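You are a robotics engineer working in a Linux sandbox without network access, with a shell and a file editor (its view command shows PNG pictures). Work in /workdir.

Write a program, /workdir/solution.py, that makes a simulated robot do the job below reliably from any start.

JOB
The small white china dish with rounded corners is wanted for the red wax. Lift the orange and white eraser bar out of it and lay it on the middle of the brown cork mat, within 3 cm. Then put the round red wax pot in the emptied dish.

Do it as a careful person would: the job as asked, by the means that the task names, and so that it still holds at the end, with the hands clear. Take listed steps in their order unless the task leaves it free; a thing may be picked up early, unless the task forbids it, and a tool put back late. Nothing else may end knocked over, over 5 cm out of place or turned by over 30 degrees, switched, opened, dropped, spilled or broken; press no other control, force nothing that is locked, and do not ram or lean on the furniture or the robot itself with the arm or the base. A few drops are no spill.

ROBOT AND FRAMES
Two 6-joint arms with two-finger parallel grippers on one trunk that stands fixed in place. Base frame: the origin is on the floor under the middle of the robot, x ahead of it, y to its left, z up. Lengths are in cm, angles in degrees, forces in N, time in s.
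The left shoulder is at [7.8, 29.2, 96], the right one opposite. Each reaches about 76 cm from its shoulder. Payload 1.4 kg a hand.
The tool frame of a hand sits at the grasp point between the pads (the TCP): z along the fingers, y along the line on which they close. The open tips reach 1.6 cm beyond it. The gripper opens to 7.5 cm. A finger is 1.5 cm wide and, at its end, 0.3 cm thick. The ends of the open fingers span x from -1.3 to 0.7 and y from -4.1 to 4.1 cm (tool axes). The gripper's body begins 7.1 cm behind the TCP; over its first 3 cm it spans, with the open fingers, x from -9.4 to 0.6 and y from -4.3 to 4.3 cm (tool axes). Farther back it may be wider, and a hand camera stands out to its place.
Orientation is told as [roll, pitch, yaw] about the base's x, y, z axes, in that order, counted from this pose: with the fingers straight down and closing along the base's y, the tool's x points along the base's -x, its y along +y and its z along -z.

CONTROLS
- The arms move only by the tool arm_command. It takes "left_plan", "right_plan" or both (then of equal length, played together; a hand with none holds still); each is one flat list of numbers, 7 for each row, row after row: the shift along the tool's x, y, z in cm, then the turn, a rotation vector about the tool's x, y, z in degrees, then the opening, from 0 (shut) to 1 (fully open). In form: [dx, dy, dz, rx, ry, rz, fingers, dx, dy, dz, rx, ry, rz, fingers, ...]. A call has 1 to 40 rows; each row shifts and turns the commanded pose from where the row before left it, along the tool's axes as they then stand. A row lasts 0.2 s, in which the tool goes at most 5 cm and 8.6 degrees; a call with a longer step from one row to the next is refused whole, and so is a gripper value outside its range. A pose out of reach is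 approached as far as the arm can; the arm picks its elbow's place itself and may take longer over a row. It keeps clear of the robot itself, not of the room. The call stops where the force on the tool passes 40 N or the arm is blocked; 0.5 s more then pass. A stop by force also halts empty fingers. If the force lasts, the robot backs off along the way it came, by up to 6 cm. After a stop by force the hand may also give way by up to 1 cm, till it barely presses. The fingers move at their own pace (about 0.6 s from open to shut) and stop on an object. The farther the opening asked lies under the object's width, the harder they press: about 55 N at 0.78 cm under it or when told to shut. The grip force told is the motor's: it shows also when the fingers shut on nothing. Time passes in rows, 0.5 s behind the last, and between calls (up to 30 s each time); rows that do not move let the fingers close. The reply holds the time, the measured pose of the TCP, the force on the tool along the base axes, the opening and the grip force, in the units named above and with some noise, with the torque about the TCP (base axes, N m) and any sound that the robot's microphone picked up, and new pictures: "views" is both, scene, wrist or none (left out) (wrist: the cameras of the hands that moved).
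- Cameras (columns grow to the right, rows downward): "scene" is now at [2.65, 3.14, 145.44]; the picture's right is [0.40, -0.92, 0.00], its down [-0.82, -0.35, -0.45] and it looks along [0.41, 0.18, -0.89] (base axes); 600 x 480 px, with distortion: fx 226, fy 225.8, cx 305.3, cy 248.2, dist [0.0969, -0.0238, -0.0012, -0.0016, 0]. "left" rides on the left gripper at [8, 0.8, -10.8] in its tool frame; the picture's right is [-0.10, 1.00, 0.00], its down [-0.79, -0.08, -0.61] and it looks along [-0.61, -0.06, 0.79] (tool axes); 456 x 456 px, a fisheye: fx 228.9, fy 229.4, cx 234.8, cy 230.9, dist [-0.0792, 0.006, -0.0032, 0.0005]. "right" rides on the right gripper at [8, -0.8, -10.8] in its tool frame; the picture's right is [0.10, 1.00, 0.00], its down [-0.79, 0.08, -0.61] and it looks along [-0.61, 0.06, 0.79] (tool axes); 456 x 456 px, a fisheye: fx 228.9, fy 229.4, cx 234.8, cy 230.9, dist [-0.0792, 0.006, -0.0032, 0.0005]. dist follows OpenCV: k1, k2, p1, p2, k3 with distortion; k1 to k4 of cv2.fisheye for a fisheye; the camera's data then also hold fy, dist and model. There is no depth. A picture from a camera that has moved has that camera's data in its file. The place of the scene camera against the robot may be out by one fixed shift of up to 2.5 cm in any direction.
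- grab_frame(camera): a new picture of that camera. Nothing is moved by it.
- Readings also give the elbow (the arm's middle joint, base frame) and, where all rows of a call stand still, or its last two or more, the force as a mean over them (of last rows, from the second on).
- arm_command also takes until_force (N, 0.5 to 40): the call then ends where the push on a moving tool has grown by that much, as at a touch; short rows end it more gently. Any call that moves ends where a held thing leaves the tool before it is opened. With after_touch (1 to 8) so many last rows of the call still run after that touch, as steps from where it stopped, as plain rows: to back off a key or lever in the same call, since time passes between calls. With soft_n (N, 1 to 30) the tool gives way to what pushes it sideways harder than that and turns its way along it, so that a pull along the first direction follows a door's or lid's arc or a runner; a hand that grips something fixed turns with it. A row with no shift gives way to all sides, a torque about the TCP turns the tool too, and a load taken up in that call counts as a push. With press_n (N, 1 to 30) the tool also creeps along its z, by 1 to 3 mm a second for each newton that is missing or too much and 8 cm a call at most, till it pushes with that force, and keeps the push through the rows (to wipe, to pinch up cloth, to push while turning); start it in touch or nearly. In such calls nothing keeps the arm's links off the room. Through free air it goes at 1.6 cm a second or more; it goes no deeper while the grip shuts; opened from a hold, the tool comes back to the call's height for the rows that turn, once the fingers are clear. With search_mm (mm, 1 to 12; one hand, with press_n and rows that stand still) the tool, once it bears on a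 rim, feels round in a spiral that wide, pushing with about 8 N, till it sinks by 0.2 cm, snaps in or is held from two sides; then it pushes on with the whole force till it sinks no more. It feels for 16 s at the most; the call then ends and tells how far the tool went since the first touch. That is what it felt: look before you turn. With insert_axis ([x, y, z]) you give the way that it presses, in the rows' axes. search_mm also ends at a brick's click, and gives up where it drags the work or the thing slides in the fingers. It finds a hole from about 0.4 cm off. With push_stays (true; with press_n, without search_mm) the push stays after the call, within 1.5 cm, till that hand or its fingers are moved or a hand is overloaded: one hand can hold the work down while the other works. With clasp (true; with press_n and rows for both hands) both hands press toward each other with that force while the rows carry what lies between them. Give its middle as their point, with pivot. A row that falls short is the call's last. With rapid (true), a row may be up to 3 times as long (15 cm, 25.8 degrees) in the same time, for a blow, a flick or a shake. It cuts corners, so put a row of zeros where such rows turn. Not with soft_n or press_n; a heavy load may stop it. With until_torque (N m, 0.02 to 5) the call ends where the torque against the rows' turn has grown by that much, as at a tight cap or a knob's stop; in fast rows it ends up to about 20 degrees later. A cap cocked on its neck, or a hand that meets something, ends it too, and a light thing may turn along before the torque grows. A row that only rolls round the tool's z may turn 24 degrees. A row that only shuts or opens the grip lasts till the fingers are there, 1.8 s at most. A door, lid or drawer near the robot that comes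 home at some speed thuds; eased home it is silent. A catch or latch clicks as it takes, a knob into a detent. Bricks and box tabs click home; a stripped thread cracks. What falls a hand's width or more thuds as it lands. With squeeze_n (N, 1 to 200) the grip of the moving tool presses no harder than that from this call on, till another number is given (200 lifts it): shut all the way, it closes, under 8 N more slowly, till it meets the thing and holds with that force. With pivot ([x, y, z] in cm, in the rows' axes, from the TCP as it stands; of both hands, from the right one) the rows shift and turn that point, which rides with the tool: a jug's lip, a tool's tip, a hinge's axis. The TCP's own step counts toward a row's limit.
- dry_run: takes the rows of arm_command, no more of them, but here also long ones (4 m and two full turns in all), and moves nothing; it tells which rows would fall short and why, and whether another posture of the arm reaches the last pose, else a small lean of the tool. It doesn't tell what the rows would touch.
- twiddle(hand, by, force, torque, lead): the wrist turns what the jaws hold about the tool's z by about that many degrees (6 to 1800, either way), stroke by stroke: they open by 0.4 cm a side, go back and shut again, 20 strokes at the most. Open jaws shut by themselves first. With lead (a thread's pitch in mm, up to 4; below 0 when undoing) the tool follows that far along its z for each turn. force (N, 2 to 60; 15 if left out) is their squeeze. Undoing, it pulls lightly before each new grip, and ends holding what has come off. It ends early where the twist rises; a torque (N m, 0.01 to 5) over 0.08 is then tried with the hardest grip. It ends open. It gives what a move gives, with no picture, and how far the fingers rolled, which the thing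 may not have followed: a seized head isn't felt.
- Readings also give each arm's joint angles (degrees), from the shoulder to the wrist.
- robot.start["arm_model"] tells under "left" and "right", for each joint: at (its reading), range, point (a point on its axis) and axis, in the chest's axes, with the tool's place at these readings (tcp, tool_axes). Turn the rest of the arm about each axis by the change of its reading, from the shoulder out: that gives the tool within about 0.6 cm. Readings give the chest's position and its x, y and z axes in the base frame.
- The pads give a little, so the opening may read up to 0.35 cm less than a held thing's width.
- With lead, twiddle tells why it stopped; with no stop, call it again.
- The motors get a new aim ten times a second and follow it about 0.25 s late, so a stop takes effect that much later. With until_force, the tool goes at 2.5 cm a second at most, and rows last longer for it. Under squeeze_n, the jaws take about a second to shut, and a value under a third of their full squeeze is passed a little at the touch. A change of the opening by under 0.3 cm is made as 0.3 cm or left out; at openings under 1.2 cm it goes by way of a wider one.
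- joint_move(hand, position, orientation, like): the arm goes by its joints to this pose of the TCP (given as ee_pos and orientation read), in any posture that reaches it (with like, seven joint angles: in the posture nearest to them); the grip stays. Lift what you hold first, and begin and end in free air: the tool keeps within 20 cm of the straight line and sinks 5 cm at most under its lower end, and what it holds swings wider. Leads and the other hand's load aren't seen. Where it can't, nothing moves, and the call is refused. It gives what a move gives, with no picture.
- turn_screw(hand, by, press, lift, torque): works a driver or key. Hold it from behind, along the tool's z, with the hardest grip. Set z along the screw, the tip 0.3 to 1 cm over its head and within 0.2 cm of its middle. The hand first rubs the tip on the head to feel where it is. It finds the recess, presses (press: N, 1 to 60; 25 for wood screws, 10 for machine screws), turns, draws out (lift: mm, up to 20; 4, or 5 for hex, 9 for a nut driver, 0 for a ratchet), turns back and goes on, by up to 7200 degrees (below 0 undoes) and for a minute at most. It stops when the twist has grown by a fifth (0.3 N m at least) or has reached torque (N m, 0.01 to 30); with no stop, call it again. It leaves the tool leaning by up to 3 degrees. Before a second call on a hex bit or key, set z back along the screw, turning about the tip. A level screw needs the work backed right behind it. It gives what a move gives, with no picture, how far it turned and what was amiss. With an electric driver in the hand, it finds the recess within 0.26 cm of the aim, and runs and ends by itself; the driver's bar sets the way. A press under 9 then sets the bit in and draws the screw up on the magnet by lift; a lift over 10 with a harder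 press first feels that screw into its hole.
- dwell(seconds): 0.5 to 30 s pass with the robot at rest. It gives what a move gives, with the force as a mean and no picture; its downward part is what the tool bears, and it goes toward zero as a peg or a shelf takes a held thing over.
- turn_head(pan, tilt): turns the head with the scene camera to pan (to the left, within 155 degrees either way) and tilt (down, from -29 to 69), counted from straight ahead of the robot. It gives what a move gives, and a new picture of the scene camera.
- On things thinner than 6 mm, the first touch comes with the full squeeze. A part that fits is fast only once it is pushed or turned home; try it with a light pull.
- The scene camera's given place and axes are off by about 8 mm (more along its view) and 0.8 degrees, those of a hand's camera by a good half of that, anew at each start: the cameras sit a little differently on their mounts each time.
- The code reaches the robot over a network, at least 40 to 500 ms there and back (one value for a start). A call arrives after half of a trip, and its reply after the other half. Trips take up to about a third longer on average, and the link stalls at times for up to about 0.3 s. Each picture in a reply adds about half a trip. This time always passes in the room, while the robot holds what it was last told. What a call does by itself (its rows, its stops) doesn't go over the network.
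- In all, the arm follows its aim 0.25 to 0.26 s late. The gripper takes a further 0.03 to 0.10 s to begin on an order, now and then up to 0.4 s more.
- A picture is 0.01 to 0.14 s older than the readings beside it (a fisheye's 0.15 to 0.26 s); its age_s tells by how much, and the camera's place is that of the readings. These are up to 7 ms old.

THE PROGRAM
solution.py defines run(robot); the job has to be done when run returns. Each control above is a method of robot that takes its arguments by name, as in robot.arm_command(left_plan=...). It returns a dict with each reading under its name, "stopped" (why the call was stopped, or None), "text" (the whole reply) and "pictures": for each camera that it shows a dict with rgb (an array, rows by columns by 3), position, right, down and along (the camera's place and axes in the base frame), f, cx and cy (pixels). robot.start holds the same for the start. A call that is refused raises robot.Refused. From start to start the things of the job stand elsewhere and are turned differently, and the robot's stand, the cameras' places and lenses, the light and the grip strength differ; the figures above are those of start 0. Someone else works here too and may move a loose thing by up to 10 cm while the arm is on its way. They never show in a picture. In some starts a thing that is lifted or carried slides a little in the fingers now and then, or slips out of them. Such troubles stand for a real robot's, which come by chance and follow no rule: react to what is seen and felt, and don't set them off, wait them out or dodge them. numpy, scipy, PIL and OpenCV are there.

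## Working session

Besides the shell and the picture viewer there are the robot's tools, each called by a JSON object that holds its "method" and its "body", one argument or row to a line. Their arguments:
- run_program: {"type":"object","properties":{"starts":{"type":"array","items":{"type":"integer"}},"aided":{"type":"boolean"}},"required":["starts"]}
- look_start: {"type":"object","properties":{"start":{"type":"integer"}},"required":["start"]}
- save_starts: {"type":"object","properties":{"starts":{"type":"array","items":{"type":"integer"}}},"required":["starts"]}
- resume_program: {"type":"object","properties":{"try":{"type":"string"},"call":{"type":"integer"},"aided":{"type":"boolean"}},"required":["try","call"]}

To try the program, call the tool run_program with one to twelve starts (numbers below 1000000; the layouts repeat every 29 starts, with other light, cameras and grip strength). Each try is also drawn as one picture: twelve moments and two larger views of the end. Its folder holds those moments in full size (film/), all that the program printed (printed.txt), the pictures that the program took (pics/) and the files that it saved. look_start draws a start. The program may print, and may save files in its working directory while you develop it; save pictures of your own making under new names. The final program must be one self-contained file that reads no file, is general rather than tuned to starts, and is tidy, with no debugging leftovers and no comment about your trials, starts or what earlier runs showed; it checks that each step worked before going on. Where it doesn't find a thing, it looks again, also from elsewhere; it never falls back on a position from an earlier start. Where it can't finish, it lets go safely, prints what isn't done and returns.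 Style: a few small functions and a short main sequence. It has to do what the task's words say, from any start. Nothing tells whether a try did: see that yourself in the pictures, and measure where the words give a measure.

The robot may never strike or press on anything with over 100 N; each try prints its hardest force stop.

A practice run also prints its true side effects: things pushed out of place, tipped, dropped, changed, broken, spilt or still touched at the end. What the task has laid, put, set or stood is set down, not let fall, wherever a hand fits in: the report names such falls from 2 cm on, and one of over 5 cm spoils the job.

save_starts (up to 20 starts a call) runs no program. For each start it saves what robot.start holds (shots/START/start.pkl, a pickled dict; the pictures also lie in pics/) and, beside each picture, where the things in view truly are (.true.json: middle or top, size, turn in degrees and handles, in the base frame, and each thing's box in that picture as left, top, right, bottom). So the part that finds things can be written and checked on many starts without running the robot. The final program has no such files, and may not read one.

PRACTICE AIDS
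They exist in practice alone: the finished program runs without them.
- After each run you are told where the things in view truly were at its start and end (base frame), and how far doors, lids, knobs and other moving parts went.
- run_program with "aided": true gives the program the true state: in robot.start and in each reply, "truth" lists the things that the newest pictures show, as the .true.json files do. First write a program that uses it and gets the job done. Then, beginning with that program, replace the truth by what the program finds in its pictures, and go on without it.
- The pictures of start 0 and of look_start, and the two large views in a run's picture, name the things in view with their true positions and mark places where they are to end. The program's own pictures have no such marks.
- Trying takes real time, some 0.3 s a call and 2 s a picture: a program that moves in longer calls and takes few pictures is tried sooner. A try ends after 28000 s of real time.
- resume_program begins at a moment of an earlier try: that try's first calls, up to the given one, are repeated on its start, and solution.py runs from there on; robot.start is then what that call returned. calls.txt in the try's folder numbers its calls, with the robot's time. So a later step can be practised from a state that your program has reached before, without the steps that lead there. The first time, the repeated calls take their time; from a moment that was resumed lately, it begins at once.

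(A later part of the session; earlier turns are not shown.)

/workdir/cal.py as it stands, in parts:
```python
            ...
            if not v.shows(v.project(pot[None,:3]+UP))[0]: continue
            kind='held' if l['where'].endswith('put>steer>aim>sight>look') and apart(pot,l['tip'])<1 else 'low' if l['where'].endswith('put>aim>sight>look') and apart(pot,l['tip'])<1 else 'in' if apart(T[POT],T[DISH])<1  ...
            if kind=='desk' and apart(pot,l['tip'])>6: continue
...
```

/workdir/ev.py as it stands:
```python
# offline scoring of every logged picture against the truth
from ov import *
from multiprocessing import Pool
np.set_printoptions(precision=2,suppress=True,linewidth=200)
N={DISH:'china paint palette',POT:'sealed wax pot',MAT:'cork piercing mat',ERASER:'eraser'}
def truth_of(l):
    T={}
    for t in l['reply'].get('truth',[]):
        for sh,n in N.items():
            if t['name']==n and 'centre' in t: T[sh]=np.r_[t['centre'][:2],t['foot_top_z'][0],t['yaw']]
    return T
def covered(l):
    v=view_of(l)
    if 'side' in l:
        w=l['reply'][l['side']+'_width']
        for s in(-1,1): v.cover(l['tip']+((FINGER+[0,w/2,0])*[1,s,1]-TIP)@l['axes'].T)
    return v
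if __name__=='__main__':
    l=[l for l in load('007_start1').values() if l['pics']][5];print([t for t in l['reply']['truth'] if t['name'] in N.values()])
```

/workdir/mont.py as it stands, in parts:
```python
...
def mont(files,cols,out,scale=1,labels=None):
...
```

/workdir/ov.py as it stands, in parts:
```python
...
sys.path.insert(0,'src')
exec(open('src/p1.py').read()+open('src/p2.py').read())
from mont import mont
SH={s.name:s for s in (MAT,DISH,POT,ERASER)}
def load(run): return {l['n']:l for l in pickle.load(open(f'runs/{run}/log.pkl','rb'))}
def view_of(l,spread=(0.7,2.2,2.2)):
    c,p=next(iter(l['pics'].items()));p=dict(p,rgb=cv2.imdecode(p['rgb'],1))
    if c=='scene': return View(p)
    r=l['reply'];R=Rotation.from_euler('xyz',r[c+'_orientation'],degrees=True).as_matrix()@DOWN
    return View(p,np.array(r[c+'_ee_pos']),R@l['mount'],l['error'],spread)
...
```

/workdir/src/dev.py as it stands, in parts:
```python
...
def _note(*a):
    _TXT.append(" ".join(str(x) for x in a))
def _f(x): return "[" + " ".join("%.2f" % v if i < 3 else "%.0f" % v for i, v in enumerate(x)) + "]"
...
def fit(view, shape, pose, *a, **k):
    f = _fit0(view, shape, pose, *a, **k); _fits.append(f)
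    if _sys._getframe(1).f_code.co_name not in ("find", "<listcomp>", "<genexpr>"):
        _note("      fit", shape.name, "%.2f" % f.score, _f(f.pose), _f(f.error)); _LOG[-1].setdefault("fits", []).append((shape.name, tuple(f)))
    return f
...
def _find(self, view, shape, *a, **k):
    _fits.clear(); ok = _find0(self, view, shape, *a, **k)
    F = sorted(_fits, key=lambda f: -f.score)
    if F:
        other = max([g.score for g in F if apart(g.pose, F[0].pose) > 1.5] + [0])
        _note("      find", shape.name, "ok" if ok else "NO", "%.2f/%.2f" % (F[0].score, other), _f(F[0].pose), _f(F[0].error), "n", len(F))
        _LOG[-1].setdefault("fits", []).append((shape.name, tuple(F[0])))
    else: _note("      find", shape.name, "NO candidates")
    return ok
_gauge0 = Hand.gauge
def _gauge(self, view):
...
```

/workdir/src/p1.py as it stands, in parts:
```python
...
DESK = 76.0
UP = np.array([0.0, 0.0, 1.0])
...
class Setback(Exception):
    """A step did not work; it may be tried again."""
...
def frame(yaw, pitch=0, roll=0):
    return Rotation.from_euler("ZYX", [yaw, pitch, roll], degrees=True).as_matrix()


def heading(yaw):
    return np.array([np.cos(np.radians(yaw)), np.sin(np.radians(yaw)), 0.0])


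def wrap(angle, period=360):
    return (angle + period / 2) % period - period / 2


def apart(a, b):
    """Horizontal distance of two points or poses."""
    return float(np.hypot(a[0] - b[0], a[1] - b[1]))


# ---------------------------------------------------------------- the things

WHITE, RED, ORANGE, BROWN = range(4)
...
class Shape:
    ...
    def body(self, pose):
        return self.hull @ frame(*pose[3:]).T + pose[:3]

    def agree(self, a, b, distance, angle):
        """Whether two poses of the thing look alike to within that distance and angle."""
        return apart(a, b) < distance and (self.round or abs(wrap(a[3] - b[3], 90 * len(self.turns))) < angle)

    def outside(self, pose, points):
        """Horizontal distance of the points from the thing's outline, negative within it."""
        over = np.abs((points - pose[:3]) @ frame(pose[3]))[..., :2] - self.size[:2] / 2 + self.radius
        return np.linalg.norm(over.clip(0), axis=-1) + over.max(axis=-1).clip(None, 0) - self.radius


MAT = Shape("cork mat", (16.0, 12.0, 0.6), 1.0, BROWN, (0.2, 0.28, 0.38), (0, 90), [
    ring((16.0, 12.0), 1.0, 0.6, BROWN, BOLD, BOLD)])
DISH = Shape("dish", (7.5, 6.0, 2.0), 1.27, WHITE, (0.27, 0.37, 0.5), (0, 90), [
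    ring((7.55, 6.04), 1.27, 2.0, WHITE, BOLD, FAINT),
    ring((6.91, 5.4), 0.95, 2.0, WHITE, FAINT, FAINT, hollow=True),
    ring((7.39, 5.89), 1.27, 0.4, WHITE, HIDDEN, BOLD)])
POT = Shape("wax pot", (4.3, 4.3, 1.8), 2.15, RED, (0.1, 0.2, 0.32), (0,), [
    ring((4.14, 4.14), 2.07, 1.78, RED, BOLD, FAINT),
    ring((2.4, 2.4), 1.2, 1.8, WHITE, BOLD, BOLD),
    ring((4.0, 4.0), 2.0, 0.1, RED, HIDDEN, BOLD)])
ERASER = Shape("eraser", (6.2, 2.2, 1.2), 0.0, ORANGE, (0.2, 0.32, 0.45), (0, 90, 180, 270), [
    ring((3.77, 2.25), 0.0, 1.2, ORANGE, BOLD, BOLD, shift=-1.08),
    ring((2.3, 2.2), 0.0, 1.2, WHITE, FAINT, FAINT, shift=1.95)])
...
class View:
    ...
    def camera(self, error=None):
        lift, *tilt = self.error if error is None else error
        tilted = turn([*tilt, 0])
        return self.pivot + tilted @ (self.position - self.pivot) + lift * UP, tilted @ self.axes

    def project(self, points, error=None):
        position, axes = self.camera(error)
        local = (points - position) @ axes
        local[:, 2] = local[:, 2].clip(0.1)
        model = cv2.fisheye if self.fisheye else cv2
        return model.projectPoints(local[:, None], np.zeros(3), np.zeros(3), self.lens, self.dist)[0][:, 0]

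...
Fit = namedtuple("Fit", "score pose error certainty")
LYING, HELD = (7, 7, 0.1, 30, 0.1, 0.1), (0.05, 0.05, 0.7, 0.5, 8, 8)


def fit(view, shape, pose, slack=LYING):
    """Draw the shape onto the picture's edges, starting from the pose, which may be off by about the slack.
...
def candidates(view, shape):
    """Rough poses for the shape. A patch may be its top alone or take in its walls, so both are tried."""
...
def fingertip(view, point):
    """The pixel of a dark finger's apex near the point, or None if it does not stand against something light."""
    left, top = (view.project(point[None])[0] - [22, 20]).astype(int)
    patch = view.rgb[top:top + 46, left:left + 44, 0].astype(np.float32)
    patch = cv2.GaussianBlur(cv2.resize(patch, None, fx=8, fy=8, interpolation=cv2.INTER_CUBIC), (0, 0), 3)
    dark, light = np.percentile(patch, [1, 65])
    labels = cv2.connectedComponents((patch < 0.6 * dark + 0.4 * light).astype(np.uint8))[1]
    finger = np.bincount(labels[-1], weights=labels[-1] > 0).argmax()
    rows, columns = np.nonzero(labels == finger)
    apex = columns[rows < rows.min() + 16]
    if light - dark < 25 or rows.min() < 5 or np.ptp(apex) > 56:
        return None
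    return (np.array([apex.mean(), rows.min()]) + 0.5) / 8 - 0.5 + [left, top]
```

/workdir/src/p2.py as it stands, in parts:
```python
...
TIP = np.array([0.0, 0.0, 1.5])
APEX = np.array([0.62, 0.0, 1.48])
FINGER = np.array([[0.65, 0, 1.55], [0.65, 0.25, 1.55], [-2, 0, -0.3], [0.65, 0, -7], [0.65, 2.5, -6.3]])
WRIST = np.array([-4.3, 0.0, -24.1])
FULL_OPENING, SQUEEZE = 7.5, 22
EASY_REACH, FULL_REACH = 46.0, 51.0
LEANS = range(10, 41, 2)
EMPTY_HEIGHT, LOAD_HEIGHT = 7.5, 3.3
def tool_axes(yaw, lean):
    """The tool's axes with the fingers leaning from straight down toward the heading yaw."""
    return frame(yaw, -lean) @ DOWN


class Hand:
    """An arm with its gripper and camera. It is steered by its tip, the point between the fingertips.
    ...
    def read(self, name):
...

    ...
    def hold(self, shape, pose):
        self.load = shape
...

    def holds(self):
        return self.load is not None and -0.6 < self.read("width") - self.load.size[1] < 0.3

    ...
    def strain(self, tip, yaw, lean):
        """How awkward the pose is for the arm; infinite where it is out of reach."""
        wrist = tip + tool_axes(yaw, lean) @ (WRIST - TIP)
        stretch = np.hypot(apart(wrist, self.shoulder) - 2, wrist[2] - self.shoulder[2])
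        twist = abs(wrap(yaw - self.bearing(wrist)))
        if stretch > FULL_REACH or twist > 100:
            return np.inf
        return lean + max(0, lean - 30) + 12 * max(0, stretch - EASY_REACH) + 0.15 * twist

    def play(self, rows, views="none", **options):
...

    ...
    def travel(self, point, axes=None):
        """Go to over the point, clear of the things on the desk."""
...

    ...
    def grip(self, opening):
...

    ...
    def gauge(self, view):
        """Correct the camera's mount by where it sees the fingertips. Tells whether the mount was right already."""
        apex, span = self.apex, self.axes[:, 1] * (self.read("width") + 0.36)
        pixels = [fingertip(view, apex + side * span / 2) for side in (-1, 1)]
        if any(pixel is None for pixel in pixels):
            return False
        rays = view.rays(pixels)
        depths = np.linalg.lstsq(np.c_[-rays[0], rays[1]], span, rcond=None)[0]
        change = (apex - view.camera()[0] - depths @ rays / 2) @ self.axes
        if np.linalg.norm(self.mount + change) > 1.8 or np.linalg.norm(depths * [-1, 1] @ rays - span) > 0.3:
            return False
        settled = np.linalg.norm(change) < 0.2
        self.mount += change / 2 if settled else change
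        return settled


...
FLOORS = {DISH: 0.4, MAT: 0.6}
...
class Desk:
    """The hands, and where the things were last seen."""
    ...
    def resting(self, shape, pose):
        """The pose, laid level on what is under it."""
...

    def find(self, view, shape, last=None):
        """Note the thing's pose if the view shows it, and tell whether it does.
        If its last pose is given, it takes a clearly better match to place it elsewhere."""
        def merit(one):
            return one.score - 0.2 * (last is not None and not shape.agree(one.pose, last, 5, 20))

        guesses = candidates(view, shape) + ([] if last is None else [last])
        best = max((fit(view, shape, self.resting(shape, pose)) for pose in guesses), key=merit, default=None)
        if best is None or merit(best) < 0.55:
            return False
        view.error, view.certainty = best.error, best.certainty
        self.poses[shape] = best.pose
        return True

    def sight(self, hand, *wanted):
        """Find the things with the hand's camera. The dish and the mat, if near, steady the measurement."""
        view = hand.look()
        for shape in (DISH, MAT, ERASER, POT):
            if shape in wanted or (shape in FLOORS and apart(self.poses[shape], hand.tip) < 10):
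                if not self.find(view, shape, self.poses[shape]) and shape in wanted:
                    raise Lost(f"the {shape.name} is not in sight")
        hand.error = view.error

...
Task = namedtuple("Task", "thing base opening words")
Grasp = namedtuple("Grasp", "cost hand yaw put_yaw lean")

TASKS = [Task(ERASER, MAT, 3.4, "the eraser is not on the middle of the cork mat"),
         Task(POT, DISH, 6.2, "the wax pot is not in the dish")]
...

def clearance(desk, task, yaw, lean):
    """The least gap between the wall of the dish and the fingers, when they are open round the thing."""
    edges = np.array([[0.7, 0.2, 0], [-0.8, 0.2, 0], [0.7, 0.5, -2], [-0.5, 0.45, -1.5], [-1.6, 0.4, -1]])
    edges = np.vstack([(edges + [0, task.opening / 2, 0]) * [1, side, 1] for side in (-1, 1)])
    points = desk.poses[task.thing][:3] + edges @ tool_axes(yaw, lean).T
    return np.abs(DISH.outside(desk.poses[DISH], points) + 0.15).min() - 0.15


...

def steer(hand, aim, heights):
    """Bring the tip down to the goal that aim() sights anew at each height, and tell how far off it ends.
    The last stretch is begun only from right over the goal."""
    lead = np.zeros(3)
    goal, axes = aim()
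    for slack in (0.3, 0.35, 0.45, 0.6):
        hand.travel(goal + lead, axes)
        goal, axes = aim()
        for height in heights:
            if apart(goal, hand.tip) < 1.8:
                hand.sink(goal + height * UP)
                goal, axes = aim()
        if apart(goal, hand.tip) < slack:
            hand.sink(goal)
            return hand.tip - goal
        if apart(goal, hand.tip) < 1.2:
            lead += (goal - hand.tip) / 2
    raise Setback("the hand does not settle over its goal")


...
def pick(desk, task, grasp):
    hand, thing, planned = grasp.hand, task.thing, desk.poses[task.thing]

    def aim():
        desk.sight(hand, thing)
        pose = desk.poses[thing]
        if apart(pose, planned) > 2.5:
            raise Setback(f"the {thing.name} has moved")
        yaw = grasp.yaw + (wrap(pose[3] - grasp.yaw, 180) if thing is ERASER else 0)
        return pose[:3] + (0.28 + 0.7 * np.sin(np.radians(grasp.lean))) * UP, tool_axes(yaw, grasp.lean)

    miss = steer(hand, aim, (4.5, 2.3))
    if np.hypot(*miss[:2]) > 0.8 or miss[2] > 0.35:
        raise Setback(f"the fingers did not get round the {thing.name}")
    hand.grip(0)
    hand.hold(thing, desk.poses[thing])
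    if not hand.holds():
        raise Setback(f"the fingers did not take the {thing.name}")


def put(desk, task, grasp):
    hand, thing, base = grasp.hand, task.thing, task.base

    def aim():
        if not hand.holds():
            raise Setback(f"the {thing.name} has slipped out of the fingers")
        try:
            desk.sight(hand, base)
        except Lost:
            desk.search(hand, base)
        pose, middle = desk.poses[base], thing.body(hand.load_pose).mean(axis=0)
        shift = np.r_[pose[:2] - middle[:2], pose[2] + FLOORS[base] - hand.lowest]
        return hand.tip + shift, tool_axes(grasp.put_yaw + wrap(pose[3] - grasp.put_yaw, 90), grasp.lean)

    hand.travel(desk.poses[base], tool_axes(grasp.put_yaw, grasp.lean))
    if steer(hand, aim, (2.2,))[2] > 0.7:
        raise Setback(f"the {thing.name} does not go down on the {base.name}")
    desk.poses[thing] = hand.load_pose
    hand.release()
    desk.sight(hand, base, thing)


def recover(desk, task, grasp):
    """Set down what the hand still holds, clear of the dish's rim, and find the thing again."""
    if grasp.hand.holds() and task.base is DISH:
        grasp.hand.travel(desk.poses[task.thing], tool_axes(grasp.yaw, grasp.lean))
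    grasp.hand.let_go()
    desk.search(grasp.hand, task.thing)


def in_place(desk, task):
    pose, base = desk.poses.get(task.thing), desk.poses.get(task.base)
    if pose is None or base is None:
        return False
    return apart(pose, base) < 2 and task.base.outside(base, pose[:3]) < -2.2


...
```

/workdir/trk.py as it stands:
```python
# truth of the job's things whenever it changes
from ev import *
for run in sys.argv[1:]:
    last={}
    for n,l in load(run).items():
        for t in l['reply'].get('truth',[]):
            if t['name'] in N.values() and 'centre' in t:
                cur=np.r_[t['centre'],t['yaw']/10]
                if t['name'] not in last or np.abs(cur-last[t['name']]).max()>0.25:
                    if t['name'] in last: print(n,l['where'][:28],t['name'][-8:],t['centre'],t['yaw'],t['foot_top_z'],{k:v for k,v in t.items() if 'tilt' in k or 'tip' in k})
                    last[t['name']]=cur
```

```bash
cd /workdir && grep -v "sink tip" runs/009_start20/log.txt | awk '/^[0-9]/{n=$1} n>=4&&n<=36 || n>=92&&n<=103 || n>=120&&n<=146' | cut -c1-125 | sed -e 's/steer>aim>sight>//'; python trk.py 009_start20 | grep -v eraser | cut -c1-100 | head -8
```

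```text
4 t10.7 r calibrate>travel tip [41.14 6.07 85.10] miss [0.07 0.07 0.60] yaw 46 lean 19 w 3.8 g 0.1 F [-8.  -8.7 -1. ] 
10 t17.7 r calibrate>look tip [40.99 5.94 81.97]  yaw 46 lean 19 w 3.8 g 0.1 F [1.2 1.7 1.1] 
      gauge [0.00 0.00 0.00]
      find cork mat ok 0.89/0.73 [44.70 13.98 76.00 135 -0 -0] [-0.21 -1.99 0.86] n 5
11 t18.9 r calibrate>travel>rise tip [41.27 6.12 83.04] miss [0.02 -0.06 -0.30] yaw 46 lean 16 w 3.8 g 0.1 F [-4.  -3.3 -1.9]
12 t20.0 r calibrate>travel>rise tip [40.97 5.99 82.94] miss [0.00 0.10 -0.72] yaw 46 lean 16 w 3.8 g 0.1 F [ 7.8  7.1 -0.1] 
13 t21.0 r calibrate>travel>rise tip [40.69 5.70 83.08] miss [-0.27 -0.18 -0.57] yaw 46 lean 15 w 3.8 g 0.1 F [ 1.7  1.5 -1.7
14 t22.0 r calibrate>travel>rise tip [41.00 5.89 84.03] miss [0.04 0.01 0.38] yaw 46 lean 16 w 3.8 g 0.0 F [-1.6 -2.6 -2. ] 
15 t23.3 r calibrate>travel tip [40.55 10.01 84.59] miss [-0.13 0.15 0.56] yaw 46 lean 19 w 3.8 g 0.0 F [-9.6 -9.9 -1.6] 
20 t29.2 r calibrate>look tip [40.53 9.64 81.12]  yaw 46 lean 18 w 3.8 g 0.1 F [1.3 1.6 1.6] 
      gauge [0.00 0.00 0.00]
      find cork mat ok 0.97/0.65 [44.90 13.92 76.00 135 -0 0] [-0.28 -2.09 0.74] n 5
21 t30.5 r calibrate>look tip [40.53 9.63 81.04]  yaw 46 lean 18 w 3.8 g 0.1 F [0.7 1.2 0.9] 
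      gauge [0.00 0.00 0.00]
      find cork mat ok 0.97/0.79 [44.92 13.93 76.00 135 -0 -0] [-0.27 -2.17 0.68] n 5
24 t34.0 r calibrate>look tip [40.84 9.64 80.60]  yaw 46 lean 19 w 3.8 g 0.1 F [-2.  -1.6  1.2] 
      gauge [0.00 0.00 0.00]
      find cork mat ok 0.77/0.49 [44.60 13.97 76.00 136 0 -0] [-0.22 -1.89 1.69] n 5
26 t36.4 r calibrate>look tip [40.81 9.86 80.13]  yaw 46 lean 18 w 3.8 g 0.1 F [-0.3 -0.2  1.7] 
      gauge [0.00 0.00 0.00]
      find cork mat ok 0.97/0.53 [44.69 14.09 76.00 136 -0 0] [-0.25 -2.18 0.90] n 5
27 t37.8 r calibrate>make_way>park>rise tip [41.22 10.13 81.42] miss [0.12 -0.02 -0.29] yaw 46 lean 19 w 3.8 g 0.1 F [-7.4 -8
28 t38.8 r calibrate>make_way>park>rise tip [40.46 9.35 81.95] miss [-0.38 -0.50 -1.73] yaw 46 lean 16 w 3.8 g 0.1 F [-1.  -0
29 t39.9 r calibrate>make_way>park>rise tip [41.26 10.31 85.43] miss [0.42 0.46 1.77] yaw 46 lean 19 w 3.8 g 0.0 F [-4.  -4.2
30 t44.3 r calibrate>make_way>park tip [27.70 -38.57 96.67] miss [-0.30 0.43 0.17] yaw -0 lean 0 w 3.8 g 0.2 F [-4.4  1.6 -3.
31 t47.2 l calibrate>travel tip [39.91 15.86 85.48] miss [-0.35 -0.05 0.98] yaw -22 lean 11 w 3.8 g 0.2 F [-5.4  2.9  0.7] 
36 t53.3 l calibrate>look tip [40.41 15.88 82.15]  yaw -22 lean 11 w 3.8 g 0.1 F [ 0.5 -0.6  1.1] 
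      gauge [0.00 0.00 0.00]
      find cork mat ok 1.00/0.55 [44.22 10.98 75.99 133 0 0] [0.40 1.47 0.03] n 5
92 t133.1 r pick>look tip [57.90 -26.56 84.48]  yaw 1 lean 21 w 6.2 g 0.1 F [-6.6  0.  -0.4] 
      find wax pot ok 0.93/0.00 [59.02 -24.64 76.00 2 0 -0] [-0.09 -0.46 -0.35] n 3
93 t134.5 r pick>steer>travel tip [59.15 -24.84 84.55] miss [0.13 -0.20 0.07] yaw 9 lean 22 w 6.2 g 0.0 F [-10.1  -1.5  -1.7]
94 t135.5 r pick>look tip [59.16 -24.82 84.57]  yaw 9 lean 22 w 6.2 g 0.1 F [-7.3 -0.9 -0.1] 
      find wax pot ok 0.96/0.00 [59.02 -24.27 76.00 57 0 -0] [-0.06 0.03 -0.55] n 4
99 t141.7 r pick>look tip [59.06 -24.19 80.94]  yaw 10 lean 22 w 6.2 g 0.0 F [ 0.8 -0.8  1.5] 
      find wax pot NO 0.64/0.11 [65.26 -26.96 76.00 10 -0 0] [-0.18 -0.31 0.03] n 6
   SETBACK the wax pot is not in sight
100 t143.0 r recover>search>travel>rise tip [59.35 -24.11 82.15] miss [-0.11 0.04 -0.39] yaw 10 lean 22 w 6.2 g 0.2 F [-9.3 -
101 t144.1 r recover>search>travel>rise tip [58.77 -24.16 82.57] miss [-0.29 0.03 -1.15] yaw 10 lean 21 w 6.2 g 0.0 F [ 0.2 -
102 t145.1 r recover>search>travel>rise tip [59.10 -24.20 83.93] miss [0.04 -0.01 0.23] yaw 10 lean 21 w 6.2 g 0.0 F [-3.  -0
103 t146.1 r recover>search>travel tip [59.10 -24.20 83.93] miss [0.04 -0.01 0.00] yaw 10 lean 21 w 6.2 g 0.0 F [-1.5 -0.4 -1
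120 t167.0 r pick>look tip [65.35 -27.75 79.09]  yaw -0 lean 38 w 6.2 g 0.1 F [-1.7  0.4  1.2] 
      find wax pot ok 0.88/0.20 [65.41 -27.54 76.00 88 0 0] [-0.75 -0.22 0.95] n 5
124 t173.9 r pick>grip tip [65.35 -27.52 76.64]  yaw -1 lean 40 w 4.1 g 17.4 F [-1.2 -0.9  1.6] 
125 t175.2 r put>travel>rise tip [65.42 -27.56 77.33] miss [-0.32 -0.06 -0.91] yaw -1 lean 39 w 4.1 g 16.9 F [-7.2 -0.7 -0.4]
126 t176.9 r put>travel>rise tip [65.01 -27.53 78.72] miss [-0.34 -0.01 -1.25] yaw -1 lean 38 w 4.1 g 16.9 F [ 2.2 -0.2 -2.3]
127 t178.5 r put>travel>rise tip [65.32 -27.52 80.05] miss [-0.03 -0.00 0.04] yaw -1 lean 38 w 4.1 g 17.7 F [-0.6 -0.9 -2.2] 
128 t183.1 r put>travel tip [48.87 -5.84 80.00] miss [0.47 -0.23 -0.05] yaw 42 lean 36 w 4.1 g 17.8 F [-0.1 -0.4 -1.7] 
129 t184.2 r put>look tip [48.85 -5.80 80.03]  yaw 42 lean 36 w 4.1 g 17.3 F [ 3.8  1.  -0.8] 
      fit wax pot 0.44 [48.87 -5.79 79.43 130 7 -0] [-0.80 -1.13 -0.04]
      find dish NO 0.54/0.43 [49.59 -1.27 76.00 49 0 -0] [-0.63 2.50 -0.40] n 13
   SETBACK the dish is not in sight
130 t185.6 r put>steer>aim>search>travel tip [48.84 -5.80 80.03] miss [-0.01 0.00 -0.00] yaw 42 lean 36 w 4.1 g 17.3 F [ 4.1 
131 t186.6 r put>steer>aim>search>sight>look tip [48.83 -5.79 80.03]  yaw 42 lean 36 w 4.1 g 16.5 F [ 4.1  1.7 -1.1] 
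      fit wax pot 0.45 [48.85 -5.78 79.43 130 8 1] [-0.80 -0.95 0.20]
      find dish ok 0.66/0.27 [49.40 -3.11 76.00 136 -0 -0] [-0.72 -0.92 0.98] n 13
132 t188.2 r put>steer>travel tip [49.49 -3.08 80.86] miss [0.16 0.07 0.82] yaw 46 lean 37 w 4.1 g 17.7 F [-5.2 -2.7  0.9] 
133 t189.8 r put>look tip [49.45 -3.10 80.81]  yaw 46 lean 37 w 4.1 g 17.9 F [-2.3 -1.3  1.9] 
      fit wax pot 0.45 [49.48 -3.08 80.20 135 8 -0] [-0.76 -1.01 0.26]
      find dish ok 0.87/0.40 [49.28 -3.07 76.00 136 0 -0] [-0.74 -1.15 1.23] n 9
137 t195.9 r put>look tip [48.95 -2.92 79.08]  yaw 47 lean 37 w 4.1 g 17.1 F [-1.4 -1.2 -0.3] 
      fit wax pot 0.45 [48.97 -2.91 78.48 135 8 0] [-0.78 -1.70 0.58]
      find dish ok 0.81/0.32 [49.35 -3.01 76.00 136 0 -0] [-0.77 -1.21 1.57] n 37
138 t197.8 r put>steer>travel>rise tip [49.09 -2.91 79.68] miss [-0.19 -0.20 -0.97] yaw 46 lean 35 w 4.1 g 17.2 F [-3.8 -1.4 
139 t198.8 r put>steer>travel>rise tip [49.17 -2.88 80.03] miss [0.23 0.04 -0.07] yaw 46 lean 36 w 4.1 g 17.4 F [ 3.3  2.  -1
140 t199.9 r put>steer>travel tip [49.15 -3.15 80.02] miss [-0.30 -0.03 -0.01] yaw 46 lean 35 w 4.1 g 17.2 F [-0.7 -0.1 -1.7]
141 t201.0 r put>look tip [49.17 -3.15 80.03]  yaw 46 lean 35 w 4.1 g 17.7 F [-2.9 -1.3 -2.4] 
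      fit wax pot 0.46 [49.17 -3.14 79.42 134 7 1] [-0.81 -1.89 0.61]
      find dish ok 0.88/0.44 [49.38 -3.23 76.00 136 -0 0] [-0.76 -1.25 1.51] n 21
145 t205.8 r put>look tip [49.51 -3.18 79.32]  yaw 46 lean 37 w 4.1 g 17.6 F [-2.3 -2.1  1.5] 
      fit wax pot 0.49 [49.53 -3.17 78.72 134 7 -0] [-0.80 -1.34 1.07]
      find dish ok 0.83/0.35 [49.36 -3.28 76.00 136 -0 0] [-0.79 -1.10 1.19] n 13
97 pick>steer>sink  wax pot [59.9, -26.5, 76.9] 127.0 [76.0, 77.7] {'tilt': 0}
98 pick>steer>sink  wax pot [63.5, -28.0, 76.9] 128.0 [76.0, 77.7] {'tilt': 0}
124 pick>grip  wax pot [63.5, -27.5, 76.9] 128.0 [76.0, 77.8] {'tilt': 0}
125 put>travel>rise  wax pot [63.5, -27.5, 77.5] 128.0 [76.6, 78.4] {'tilt': 1}
126 put>travel>rise  wax pot [63.1, -27.5, 78.9] 128.0 [77.9, 79.8] {'tilt': 2}
127 put>travel>rise  wax pot [63.4, -27.5, 80.2] 128.0 [79.2, 81.2] {'tilt': 2}
128 put>travel  wax pot [47.6, -7.6, 80.3] 170.0 [79.2, 81.3] {'tilt': 4}
132 put>steer>travel  wax pot [48.3, -5.0, 81.1] 174.0 [80.1, 82.0] {'tilt': 2}
```

```bash
cd /workdir && cat > g2.py <<'E'
from ev import *
ims=[];lab=[]
for a in sys.argv[1:]:
    run,ns=a.split(':');L=load(run)
    for n in ns.split(','):
        l=L[int(n)];v=view_of(l);w=l['reply'][l['side']+'_width'];ax=l['axes'];apex=l['tip']+ax@(APEX-TIP);span=ax[:,1]*(w+.36)
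        pts=[apex+s*span/2 for s in(-1,1)];px=[fingertip(v,p) for p in pts];nom=v.project(np.array(pts))
        c=nom.mean(0);S=4;M=np.array([[S,0,-(c[0]-60)*S],[0,S,-(c[1]-45)*S]]);im=cv2.warpAffine(v.rgb[...,::-1],M,(480,360),flags=cv2.INTER_CUBIC)
        for q in nom: cv2.circle(im,tuple((q@M[:,:2].T+M[:,2]).astype(int)),3,(0,0,255),-1)
        for q in px:
            if q is not None: cv2.circle(im,tuple((q@M[:,:2].T+M[:,2]).astype(int)),3,(0,255,0),-1)
        if all(q is not None for q in px):
            rays=v.rays(px);d=np.linalg.lstsq(np.c_[-rays[0],rays[1]],span,rcond=None)[0];print(n,(apex-v.camera()[0]-d@rays/2)@ax,np.linalg.norm(d*[-1,1]@rays-span))
        else: print(n,px)
        ims.append(im);lab.append(a[4:11]+':'+n)
mont(ims,min(4,len(ims)),'v/o.png',labels=lab)
E
python g2.py 009_start20:10,20,24,26
```

```text
10 [ 1.6  -0.52 -0.9 ] 0.054156424934762984
20 [ 1.53 -0.46 -0.89] 0.025122446648874502
24 [ 1.54 -0.47 -0.88] 0.014319060423808932
26 [ 1.55 -0.49 -0.93] 0.022601161659132396
```

View /workdir/v/o.png

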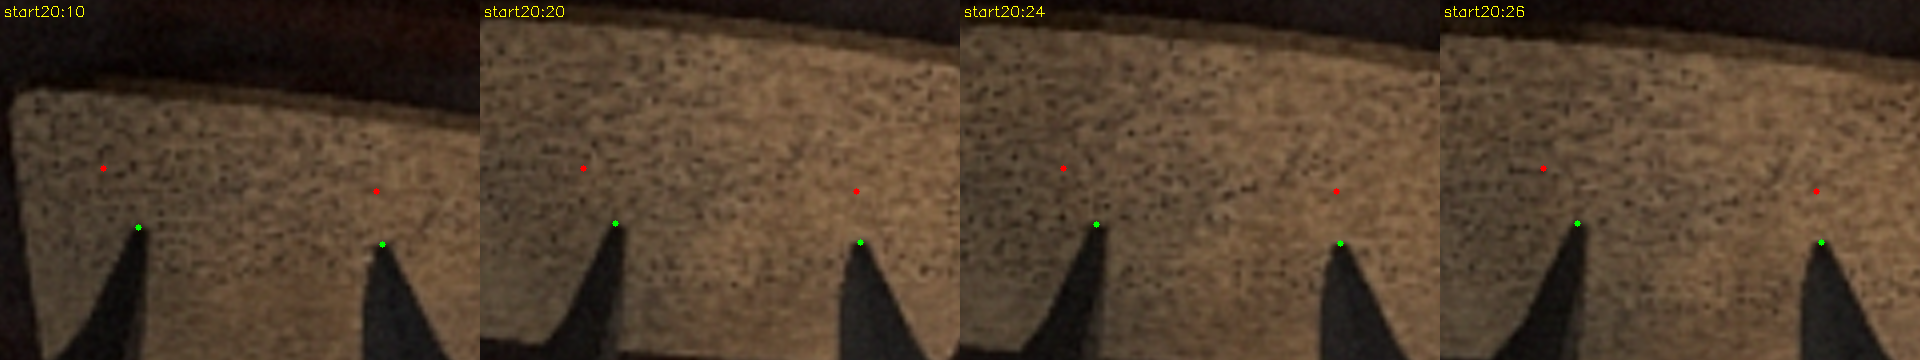

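```bash
cd /workdir && cat > carry.py <<'E'
from ev import *
for d in sorted(glob.glob(f'runs/{sys.argv[1]}_start*'),key=lambda d:int(d.split('start')[1])):
    L=load(d[5:]);out=[];seg=None
    for n,l in L.items():
        if l.get('load'):
            sh=SH[l['load'][0]];T=truth_of(l);base=MAT if sh is ERASER else DISH
            if seg is None: seg=dict(sh=sh,z=[],e=[],tr=None,dz=[]);out.append(seg)
            if sh in T:
                seg['z'].append(T[sh][2]-DESK)
                if l['where']=='put>travel': seg['tr']=(seg['z'][-2] if len(seg['z'])>1 else 0,seg['z'][-1])
                F=dict(l.get('fits',[]))
                if base.name in F and base in T and sh.name in F:
                    yaw=np.degrees(np.arctan2(-l['axes'][0,1],l['axes'][1,1]))
                    e=(l['load'][1][:3]-F[base.name][1][:3])-(T[sh][:3]-T[base][:3]);seg['e'].append((e@frame(yaw))[0]);seg['dz'].append(F[sh.name][0])
        else: seg=None
    print(d[9:],' | '.join(f"{s['sh'].name[-3:]} max {max(s['z'],default=0):.1f} tr {np.array(s['tr'] or [0]).round(1)} rad {np.array(s['e']).round(1)} sc {min(s['dz'],default=0):.2f}" for s in out))
E
python carry.py 009; python - <<'E'
import sys;sys.argv=['x']
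from ev import *
for d in sorted(glob.glob('runs/00[6-9]_start*')):
    L=load(d[5:]);p0=None
    for n,l in L.items():
        T=truth_of(l)
        if POT in T:
            if p0 is None: p0=T[POT]
            if 'grip' in l['where'] and 'pick' in l['where'] and l['reply'][l['side']+'_width']>3:
                if apart(p0,T[POT])>1: print(d[5:],p0[:2],T[POT][:2],'%.1f'%apart(p0,T[POT]))
                break
E
```

```text
start7 ser max 4.6 tr [3.5 4.6] rad [0.1 0.  0. ] sc 0.69 | pot max 4.3 tr [3.3 4.2] rad [0.1 0.1 0.1] sc 0.71
start12 ser max 4.1 tr [3.5 4. ] rad [-0.1 -0.  -0. ] sc 0.81 | pot max 3.8 tr [2.8 3.8] rad [ 0.1  0.  -0.1] sc 0.80
start15 ser max 4.1 tr [3.3 4.1] rad [-0.1 -0.1 -0.1] sc 0.77 | pot max 4.6 tr [4.6 3.8] rad [-0.   0.1  0.2] sc 0.81
start16 ser max 4.9 tr [3.8 4.3] rad [-0.  -0.1 -0. ] sc 0.65 | pot max 4.4 tr [3.4 4.3] rad [ 0.  -0.   0.1] sc 0.79
start17 ser max 3.8 tr [3.8 3.1] rad [0.2 0.1 0.1 0.1 0.1] sc 0.83 | pot max 4.2 tr [3.7 4.2] rad [-0.1 -0.   0. ] sc 0.81
start18 ser max 4.1 tr [3.4 3.8] rad [ 0.  -0.  -0.1] sc 0.81 | pot max 3.6 tr [3.5 3.1] rad [ 0.  -0.   0.   0.   0.1] sc 0.81
start19 ser max 4.3 tr [3.5 4.3] rad [-0.   0.  -0.1] sc 0.75 | pot max 3.5 tr [3.5 3.4] rad [ 0.  -0.   0.1  0.1  0.1] sc 0.85
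start20 ser max 3.8 tr [3.  3.7] rad [-0.  -0.1  0.  -0.   0.1] sc 0.71 | pot max 4.1 tr [3.2 3.2] rad [-1.4  0.  -0.1 -0.1 -0.1 -0. ] sc 0.44
start21 ser max 4.3 tr [3.4 4.3] rad [-0.1 -0.1 -0.  -0.   0. ] sc 0.76 | pot max 4.6 tr [3.4 4.6] rad [-0.3 -0.2 -0.2 -0.3 -0.3 -0.2 -0.1] sc 0.63
start22 ser max 4.1 tr [3.5 4.1] rad [-0.  -0.1 -0.1] sc 0.76 | pot max 4.5 tr [2.9 3. ] rad [0.  0.1 0.1] sc 0.87
start23 ser max 4.2 tr [3.4 4.2] rad [-0.1 -0.1 -0.1] sc 0.77 | pot max 4.3 tr [2.9 4.3] rad [-0.1 -0.1 -0.1] sc 0.82
start24 ser max 1.0 tr [0] rad [] sc 0.00 | ser max 4.6 tr [3.3 4.5] rad [-0.1 -0.1  0. ] sc 0.66 | pot max 2.0 tr [2. 0.] rad [] sc 0.00 | pot max 3.8 tr [3.8 0. ] rad [] sc 0.00 | pot max 3.9 tr [3.5 3.9] rad [-0.1 -0.1 -0.1] sc 0.84
006_start0 [ 52.7 -14.5] [ 60.7 -16.7] 8.3
007_start11 [ 59.4 -26.7] [ 63.7 -35.5] 9.8
007_start3 [ 66.8 -15.8] [ 63.8 -21.7] 6.6
007_start5 [ 52.  -19.7] [ 48.1 -15.8] 5.5
007_start9 [ 58.5 -17. ] [ 51.7 -18. ] 6.9
008_start13 [ 59.6 -22.6] [ 53.7 -21.9] 5.9
008_start6 [ 55.5 -24.5] [ 56.1 -17.6] 6.9
009_start20 [ 57.1 -25.2] [ 63.5 -27.5] 6.8
009_start7 [60.7 -1.5] [ 62.  -10.4] 9.0
```

```bash
cd /workdir && cp src/p1.py src/p1_v3.py && cp src/p2.py src/p2_v3.py && python - <<'E'
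def rep(a,b):
    global s
    assert s.count(a)==1,a
    s=s.replace(a,b)
s=open('src/p1.py').read()
rep("LYING, HELD = (7, 7, 0.1, 30, 0.1, 0.1), (0.05, 0.05, 0.7, 0.5, 8, 8)\n",
"LYING = (7, 7, 0.1, 30, 0.1, 0.1)\nPROPPED = (7, 7, 0.5, 30, 25, 25)\nHELD = (0.05, 0.05, 0.7, 0.5, 8, 8)\n")
rep('''    left, top = (view.project(point[None])[0] - [22, 20]).astype(int)
    patch = view.rgb[top:top + 46, left:left + 44, 0]''','''    left, top = (view.project(point[None])[0] - [24, 26]).astype(int)
    patch = view.rgb[top:top + 58, left:left + 48, 0]''')
rep('''    def agree(self''','''    def middle(self, pose):
        return self.body(pose).mean(axis=0)

    def agree(self''')
rep('''# ---------------------------------------------------------------- the things
''','''def propped(pose):
    """Whether a thing leans on the rim of the dish, or lies across it."""
    return np.hypot(*pose[4:]) > 10 or pose[2] > DESK + 1.4


# ---------------------------------------------------------------- the things
''')
open('src/p1.py','w').write(s)

s=open('src/p2.py').read()
rep("np.linalg.norm(self.mount + change) > 1.8","np.linalg.norm(self.mount + change) > 3.5")
rep("LEANS = range(10, 41, 2)","LEANS = range(10, 47, 2)")
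rep("return lean + max(0, lean - 30) + 12","return lean + max(0, lean - 30) + 4 * max(0, lean - 40) + 12")
rep("-0.6 < self.read(\"width\") - self.load.size[1] < 0.3","0.45 < self.read(\"width\") / self.load.size[1] < 1.2")
a=s.index('    def find(self');b=s.index('    def sight(self')
s=s[:a]+'''    def fits(self, view, shape, pose):
        """The fits from a rough pose: of the thing lying level and, close to the dish, propped on its rim."""
        level = fit(view, shape, self.resting(shape, pose))
        yield level
        if level.score < 0.85 and shape not in FLOORS and DISH in self.poses:
            if DISH.outside(self.poses[DISH], pose[:3]) < 5:
                ray = view.camera()[0] - pose[:3]
                raised = fit(view, shape, pose + np.r_[ray * (DESK + 1.3 - pose[2]) / ray[2], 0, 0, 0], PROPPED)
                if propped(raised.pose):
                    yield raised

    def find(self, view, shape, last=None):
        """Note the thing's pose if the view shows it, and tell whether it does. It takes a clearly better
        match to find it propped or, if its last pose is given, elsewhere."""
        def merit(one):
            moved = last is not None and not shape.agree(one.pose, last, 5, 20)
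            return one.score - 0.2 * moved - 0.08 * propped(one.pose)

        guesses = candidates(view, shape) + ([] if last is None else [last])
        best = max((one for pose in guesses for one in self.fits(view, shape, pose)), key=merit, default=None)
        if best is None or merit(best) < 0.55:
            return False
        view.error, view.certainty = best.error, best.certainty
        self.poses[shape] = best.pose
        return True

'''+s[b:]
rep('''Grasp = namedtuple("Grasp", "cost hand yaw put_yaw lean")''','''Grasp = namedtuple("Grasp", "cost hand yaw put_yaw lean offset")''')
a=s.index('def clearance(');b=s.index('def steer(')
s=s[:a]+'''def grip_point(thing, pose, yaw, lean, offset):
    """Where the tip goes to take the thing: with the fingers' ends a little above its underside."""
    return np.r_[thing.middle(pose)[:2], pose[2] + 0.28 + 0.7 * np.sin(np.radians(lean))] + frame(yaw) @ offset


def clearance(desk, tips, axes, opening):
    """For each place of the tip, the least gap between the open fingers and the wall of the dish."""
    edges = np.vstack([(FINGER_END + [0, opening / 2, 0]) * [1, side, 1] for side in (-1, 1)])
    points = tips[:, None] + edges @ axes.T
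    beside = np.abs(DISH.outside(desk.poses[DISH], points) + 0.15) - 0.15
    return np.maximum(beside, points[..., 2] - DESK - DISH.size[2]).min(axis=1)


def best_grip(desk, task, yaw, lean):
    """How awkward it is to take the thing that way round, and by what offset from its middle it is least so."""
    pose, axes = desk.poses[task.thing], tool_axes(yaw, lean)
    along, aside = (task.thing.size[0] - task.thing.size[1]) / 3, (task.opening - task.thing.size[1]) / 3
    offsets = np.array(list(product([0, -along, along], [0, -aside, aside], [0, 0.4, 0.8] if propped(pose) else [0])))
    tips = grip_point(task.thing, pose, yaw, lean, np.zeros(3)) + offsets @ frame(yaw).T
    gaps = clearance(desk, tips, axes, task.opening)
    costs = 100 * (1 - gaps).clip(0) + 200 * (0.25 - gaps).clip(0) + np.abs(offsets) @ [20, 110, 100]
    askew = abs(frame(*pose[3:])[:, 2] @ axes[:, 1])
    return costs.min() + 400 * askew, offsets[costs.argmin()]


def plan(desk, task):
    """The easiest way to take the thing that also lets it be set down on its base. The eraser is taken
    across its width; in the dish there is room for the fingers only along the dish's length."""
    pose, base = desk.poses[task.thing], desk.poses[task.base]
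    yaws = range(-120, 121, 10) if task.thing.round else pose[3] + np.array([0, 180])
    put_yaws = base[3] + np.array([90, 270] if task.base is DISH else [0, 90, 180, 270])
    grasps = []
    for hand, lean in product(desk.hands, LEANS):
        put_strain, put_yaw = min((hand.strain(base[:3] + 2 * UP, yaw, lean), yaw) for yaw in put_yaws)
        for yaw in yaws:
            strain = put_strain + hand.strain(pose[:3] + 2 * UP, yaw, lean)
            if strain < np.inf:
                cost, offset = best_grip(desk, task, yaw, lean)
                grasps.append(Grasp(strain + cost, hand, yaw, put_yaw, lean, offset))
    if not grasps:
        raise Setback(f"the {task.thing.name} is out of reach")
    return min(grasps, key=lambda grasp: grasp.cost)


'''+s[b:]
rep("WRIST = np","FINGER_END = np.array([[x, 0.2 - 0.15 * z, z] for z in (0, -1, -2) for x in np.linspace(0.7, -0.8 + 0.7 * z, 4)])\nWRIST = np")
rep('''        yaw = grasp.yaw + (wrap(pose[3] - grasp.yaw, 180) if thing is ERASER else 0)
        return pose[:3] + (0.28 + 0.7 * np.sin(np.radians(grasp.lean))) * UP, tool_axes(yaw, grasp.lean)
''','''        yaw = grasp.yaw + (0 if thing.round else wrap(pose[3] - grasp.yaw, 180))
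        return grip_point(thing, pose, yaw, grasp.lean, grasp.offset), tool_axes(yaw, grasp.lean)
''')
rep("thing.body(hand.load_pose).mean(axis=0)","thing.middle(hand.load_pose)")
rep('''    if grasp.hand.holds() and task.base is DISH:
''','''    if grasp.hand.load:
        grasp.hand.grip(0)
    if grasp.hand.holds() and task.base is DISH:
''')
rep("    if pose is None or base is None:\n","    if pose is None or base is None or propped(pose):\n")
rep("desk.poses[thing] = hand.load_pose\n","desk.poses[thing] = desk.resting(thing, hand.load_pose)\n")
rep('''    hand.hold(thing, desk.poses[thing])
''','''    hand.hold(thing, desk.poses[thing])
    hand.load_place[1] -= (thing.middle(desk.poses[thing]) - hand.tip) @ hand.axes[:, 1]
''')
open('src/p2.py','w').write(s)
E
cat > src/sab.py <<'E'

# ======================================================================= practice only: drop things near the rim
_put0 = put; _left = {}; _rng = [None]
def put(desk, task, grasp):
    hand = grasp.hand
    if _rng[0] is None: _rng[0] = np.random.default_rng(int(abs(hand.robot.start["left_ee_pos"][0] * 1e4 + hand.robot.start["right_ee_pos"][1] * 1e2)) + SEED)
    _left.setdefault(task.thing, DROPS[task.thing is POT])
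    if _left[task.thing] > 0:
        _left[task.thing] -= 1; r = _rng[0]; dish = desk.poses[DISH]
        if task.thing is POT:
            d = heading(r.uniform(-110, 30)); k = 0
            while DISH.outside(dish, dish[:3] + k * d) < 0: k += 0.1
            point, yaw = dish[:3] + (k + r.uniform(-1.9, 0.9)) * d, grasp.put_yaw
        else:
            k = r.uniform(0.7, 4.5); point = dish[:3] + k * heading(104 + r.uniform(-35, 35)); yaw = -45 + wrap(grasp.put_yaw + 45) * k / 17 + r.uniform(-15, 15)
        hand.travel(point, tool_axes(yaw, grasp.lean))
        hand.grip(hand.read("width") + 0.5); hand.play(np.zeros((2, 6))); hand.load = None
        raise Setback("DROPPED")
    return _put0(desk, task, grasp)
E
cat > build.sh <<'E'
#!/bin/sh
cd /workdir
if [ "$1" = final ]; then cat src/p1.py src/p2.py > solution.py
elif [ "$1" = sab ]; then (cat src/p1.py; sed 's/for _ in range(8):/for _ in range(11):/' src/p2.py; echo "SEED, DROPS = $2, ($3, $4)"; cat src/sab.py src/dev.py) > solution.py
else cat src/p1.py src/p2.py src/dev.py > solution.py; fi
python -m py_compile solution.py && wc -l solution.py
E
sed -i 's/not in ("find", "<listcomp>", "<genexpr>")/not in ("find", "fits", "<listcomp>", "<genexpr>")/' src/dev.py
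python - <<'E'
s=open('/workdir/src/dev.py').read()
s=s.replace("    F = sorted(_fits, key=lambda f: -f.score)\n","    F = sorted(_fits, key=lambda f: -f.score - 9 * (ok and f.pose is self.poses[shape]))\n")
s=s.replace("_gauge0 = Hand.gauge","""_plan0 = plan
def plan(desk, task):
    g = _plan0(desk, task); _note("      plan", g.hand.side, "cost %.0f yaw %.0f put %.0f lean %d" % (g.cost, g.yaw, g.put_yaw, g.lean), _f(g.offset)); return g
_gauge0 = Hand.gauge""")
open('/workdir/src/dev.py','w').write(s)
E
cat > t2.py <<'E'
from ev import *
import time
class R: start=pickle.load(open('shots/0/start.pkl','rb'))
d=Desk(R)
for dish in ([48.4,-5.3],[52,-1.7],[44.9,-8.8]):
  d.poses={DISH:np.r_[dish,76,135,0,0],MAT:np.r_[dish[0]-4.2,dish[1]+17,76,135,0,0]}
  for off in (0,.3,.6,.9,1.3):
    d.poses[ERASER]=np.r_[np.r_[dish,76.4]+off*heading(45),315,0,0];t=time.time();g=plan(d,TASKS[0]);print(off,g.hand.side,'%.0f'%g.cost,g.yaw,g.put_yaw,g.lean,g.offset,'%.2fs'%(time.time()-t))
for p in ([57,-25],[66,-16],[73,-20],[75,-30],[49.3,-13.2],[48.8,-4.9]):
    d.poses[POT]=np.r_[p,76,0,0,0];t=time.time()
    try: g=plan(d,TASKS[1]);print(p,g.hand.side,'%.0f'%g.cost,g.yaw,g.put_yaw,g.lean,g.offset,'%.2fs'%(time.time()-t))
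    except Setback as e: print(p,e)
E
python t2.py
```

```text
0 left 111 315.0 315.0 28 [0. 0. 0.] 0.02s
0.3 left 126 315.0 315.0 28 [0. 0. 0.] 0.01s
0.6 left 160 315.0 315.0 28 [ 0.  -0.4  0. ] 0.02s
0.9 left 195 315.0 315.0 28 [0.  0.4 0. ] 0.02s
1.3 left 145 315.0 315.0 28 [0.  0.4 0. ] 0.02s
0 left 117 315.0 315.0 28 [0. 0. 0.] 0.02s
0.3 left 132 315.0 315.0 30 [0. 0. 0.] 0.01s
0.6 left 168 315.0 315.0 28 [ 0.  -0.4  0. ] 0.01s
0.9 left 201 315.0 315.0 30 [0.  0.4 0. ] 0.01s
1.3 left 151 315.0 315.0 30 [0.  0.4 0. ] 0.01s
0 right 95 315.0 405.0 18 [0. 0. 0.] 0.02s
0.3 right 117 315.0 405.0 20 [0. 0. 0.] 0.02s
0.6 right 151 315.0 405.0 20 [ 0.  -0.4  0. ] 0.02s
0.9 right 186 315.0 405.0 20 [0.  0.4 0. ] 0.02s
1.3 right 136 315.0 405.0 20 [0.  0.4 0. ] 0.02s
[57, -25] right 40 10 405.0 18 [0. 0. 0.] 0.13s
[66, -16] right 112 10 405.0 40 [0. 0. 0.] 0.05s
[73, -20] right 229 10 405.0 46 [0. 0. 0.] 0.03s
[75, -30] the wax pot is out of reach
[49.3, -13.2] right 30 -30 405.0 10 [0. 0. 0.] 0.12s
[48.8, -4.9] right 36 40 405.0 14 [0. 0. 0.] 0.12s
```

```bash
cd /workdir && python - <<'E'
def rep(a,b):
    global s
    assert s.count(a)==1,a
    s=s.replace(a,b)
s=open('src/p2.py').read()
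rep('''    """For each place of the tip, the least gap between the open fingers and the wall of the dish."""
''','''    """For each place of the tip, the least gap between the open fingers and the wall of the dish.
    It is negative where a finger would meet the wall or come down beyond it."""
''')
rep('''    beside = np.abs(DISH.outside(desk.poses[DISH], points) + 0.15) - 0.15
''','''    from_wall = DISH.outside(desk.poses[DISH], points) + 0.15
    beside = from_wall * np.sign(np.median(from_wall, axis=1, keepdims=True)) - 0.15
''')
rep('''    from_wall = DISH.outside(desk.poses[DISH], points) + 0.15
    beside = from_wall * np.sign(np.median(from_wall, axis=1, keepdims=True)) - 0.15
''','''    sides = np.sign(DISH.outside(desk.poses[DISH], tips[:, None]) + 0.15)
    beside = sides * (DISH.outside(desk.poses[DISH], points) + 0.15) - 0.15
''')
open('src/p2.py','w').write(s)
E
python t2.py | head -5; ./build.sh sab 1 3 3
```

```text
0 left 111 315.0 315.0 28 [0. 0. 0.] 0.02s
0.3 left 126 315.0 315.0 28 [0. 0. 0.] 0.02s
0.6 left 160 315.0 315.0 28 [ 0.  -0.4  0. ] 0.02s
0.9 left 210 315.0 315.0 28 [ 0.  -0.4  0. ] 0.02s
1.3 left 330 315.0 315.0 28 [ 0.  -0.4  0. ] 0.02s
862 solution.py
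```

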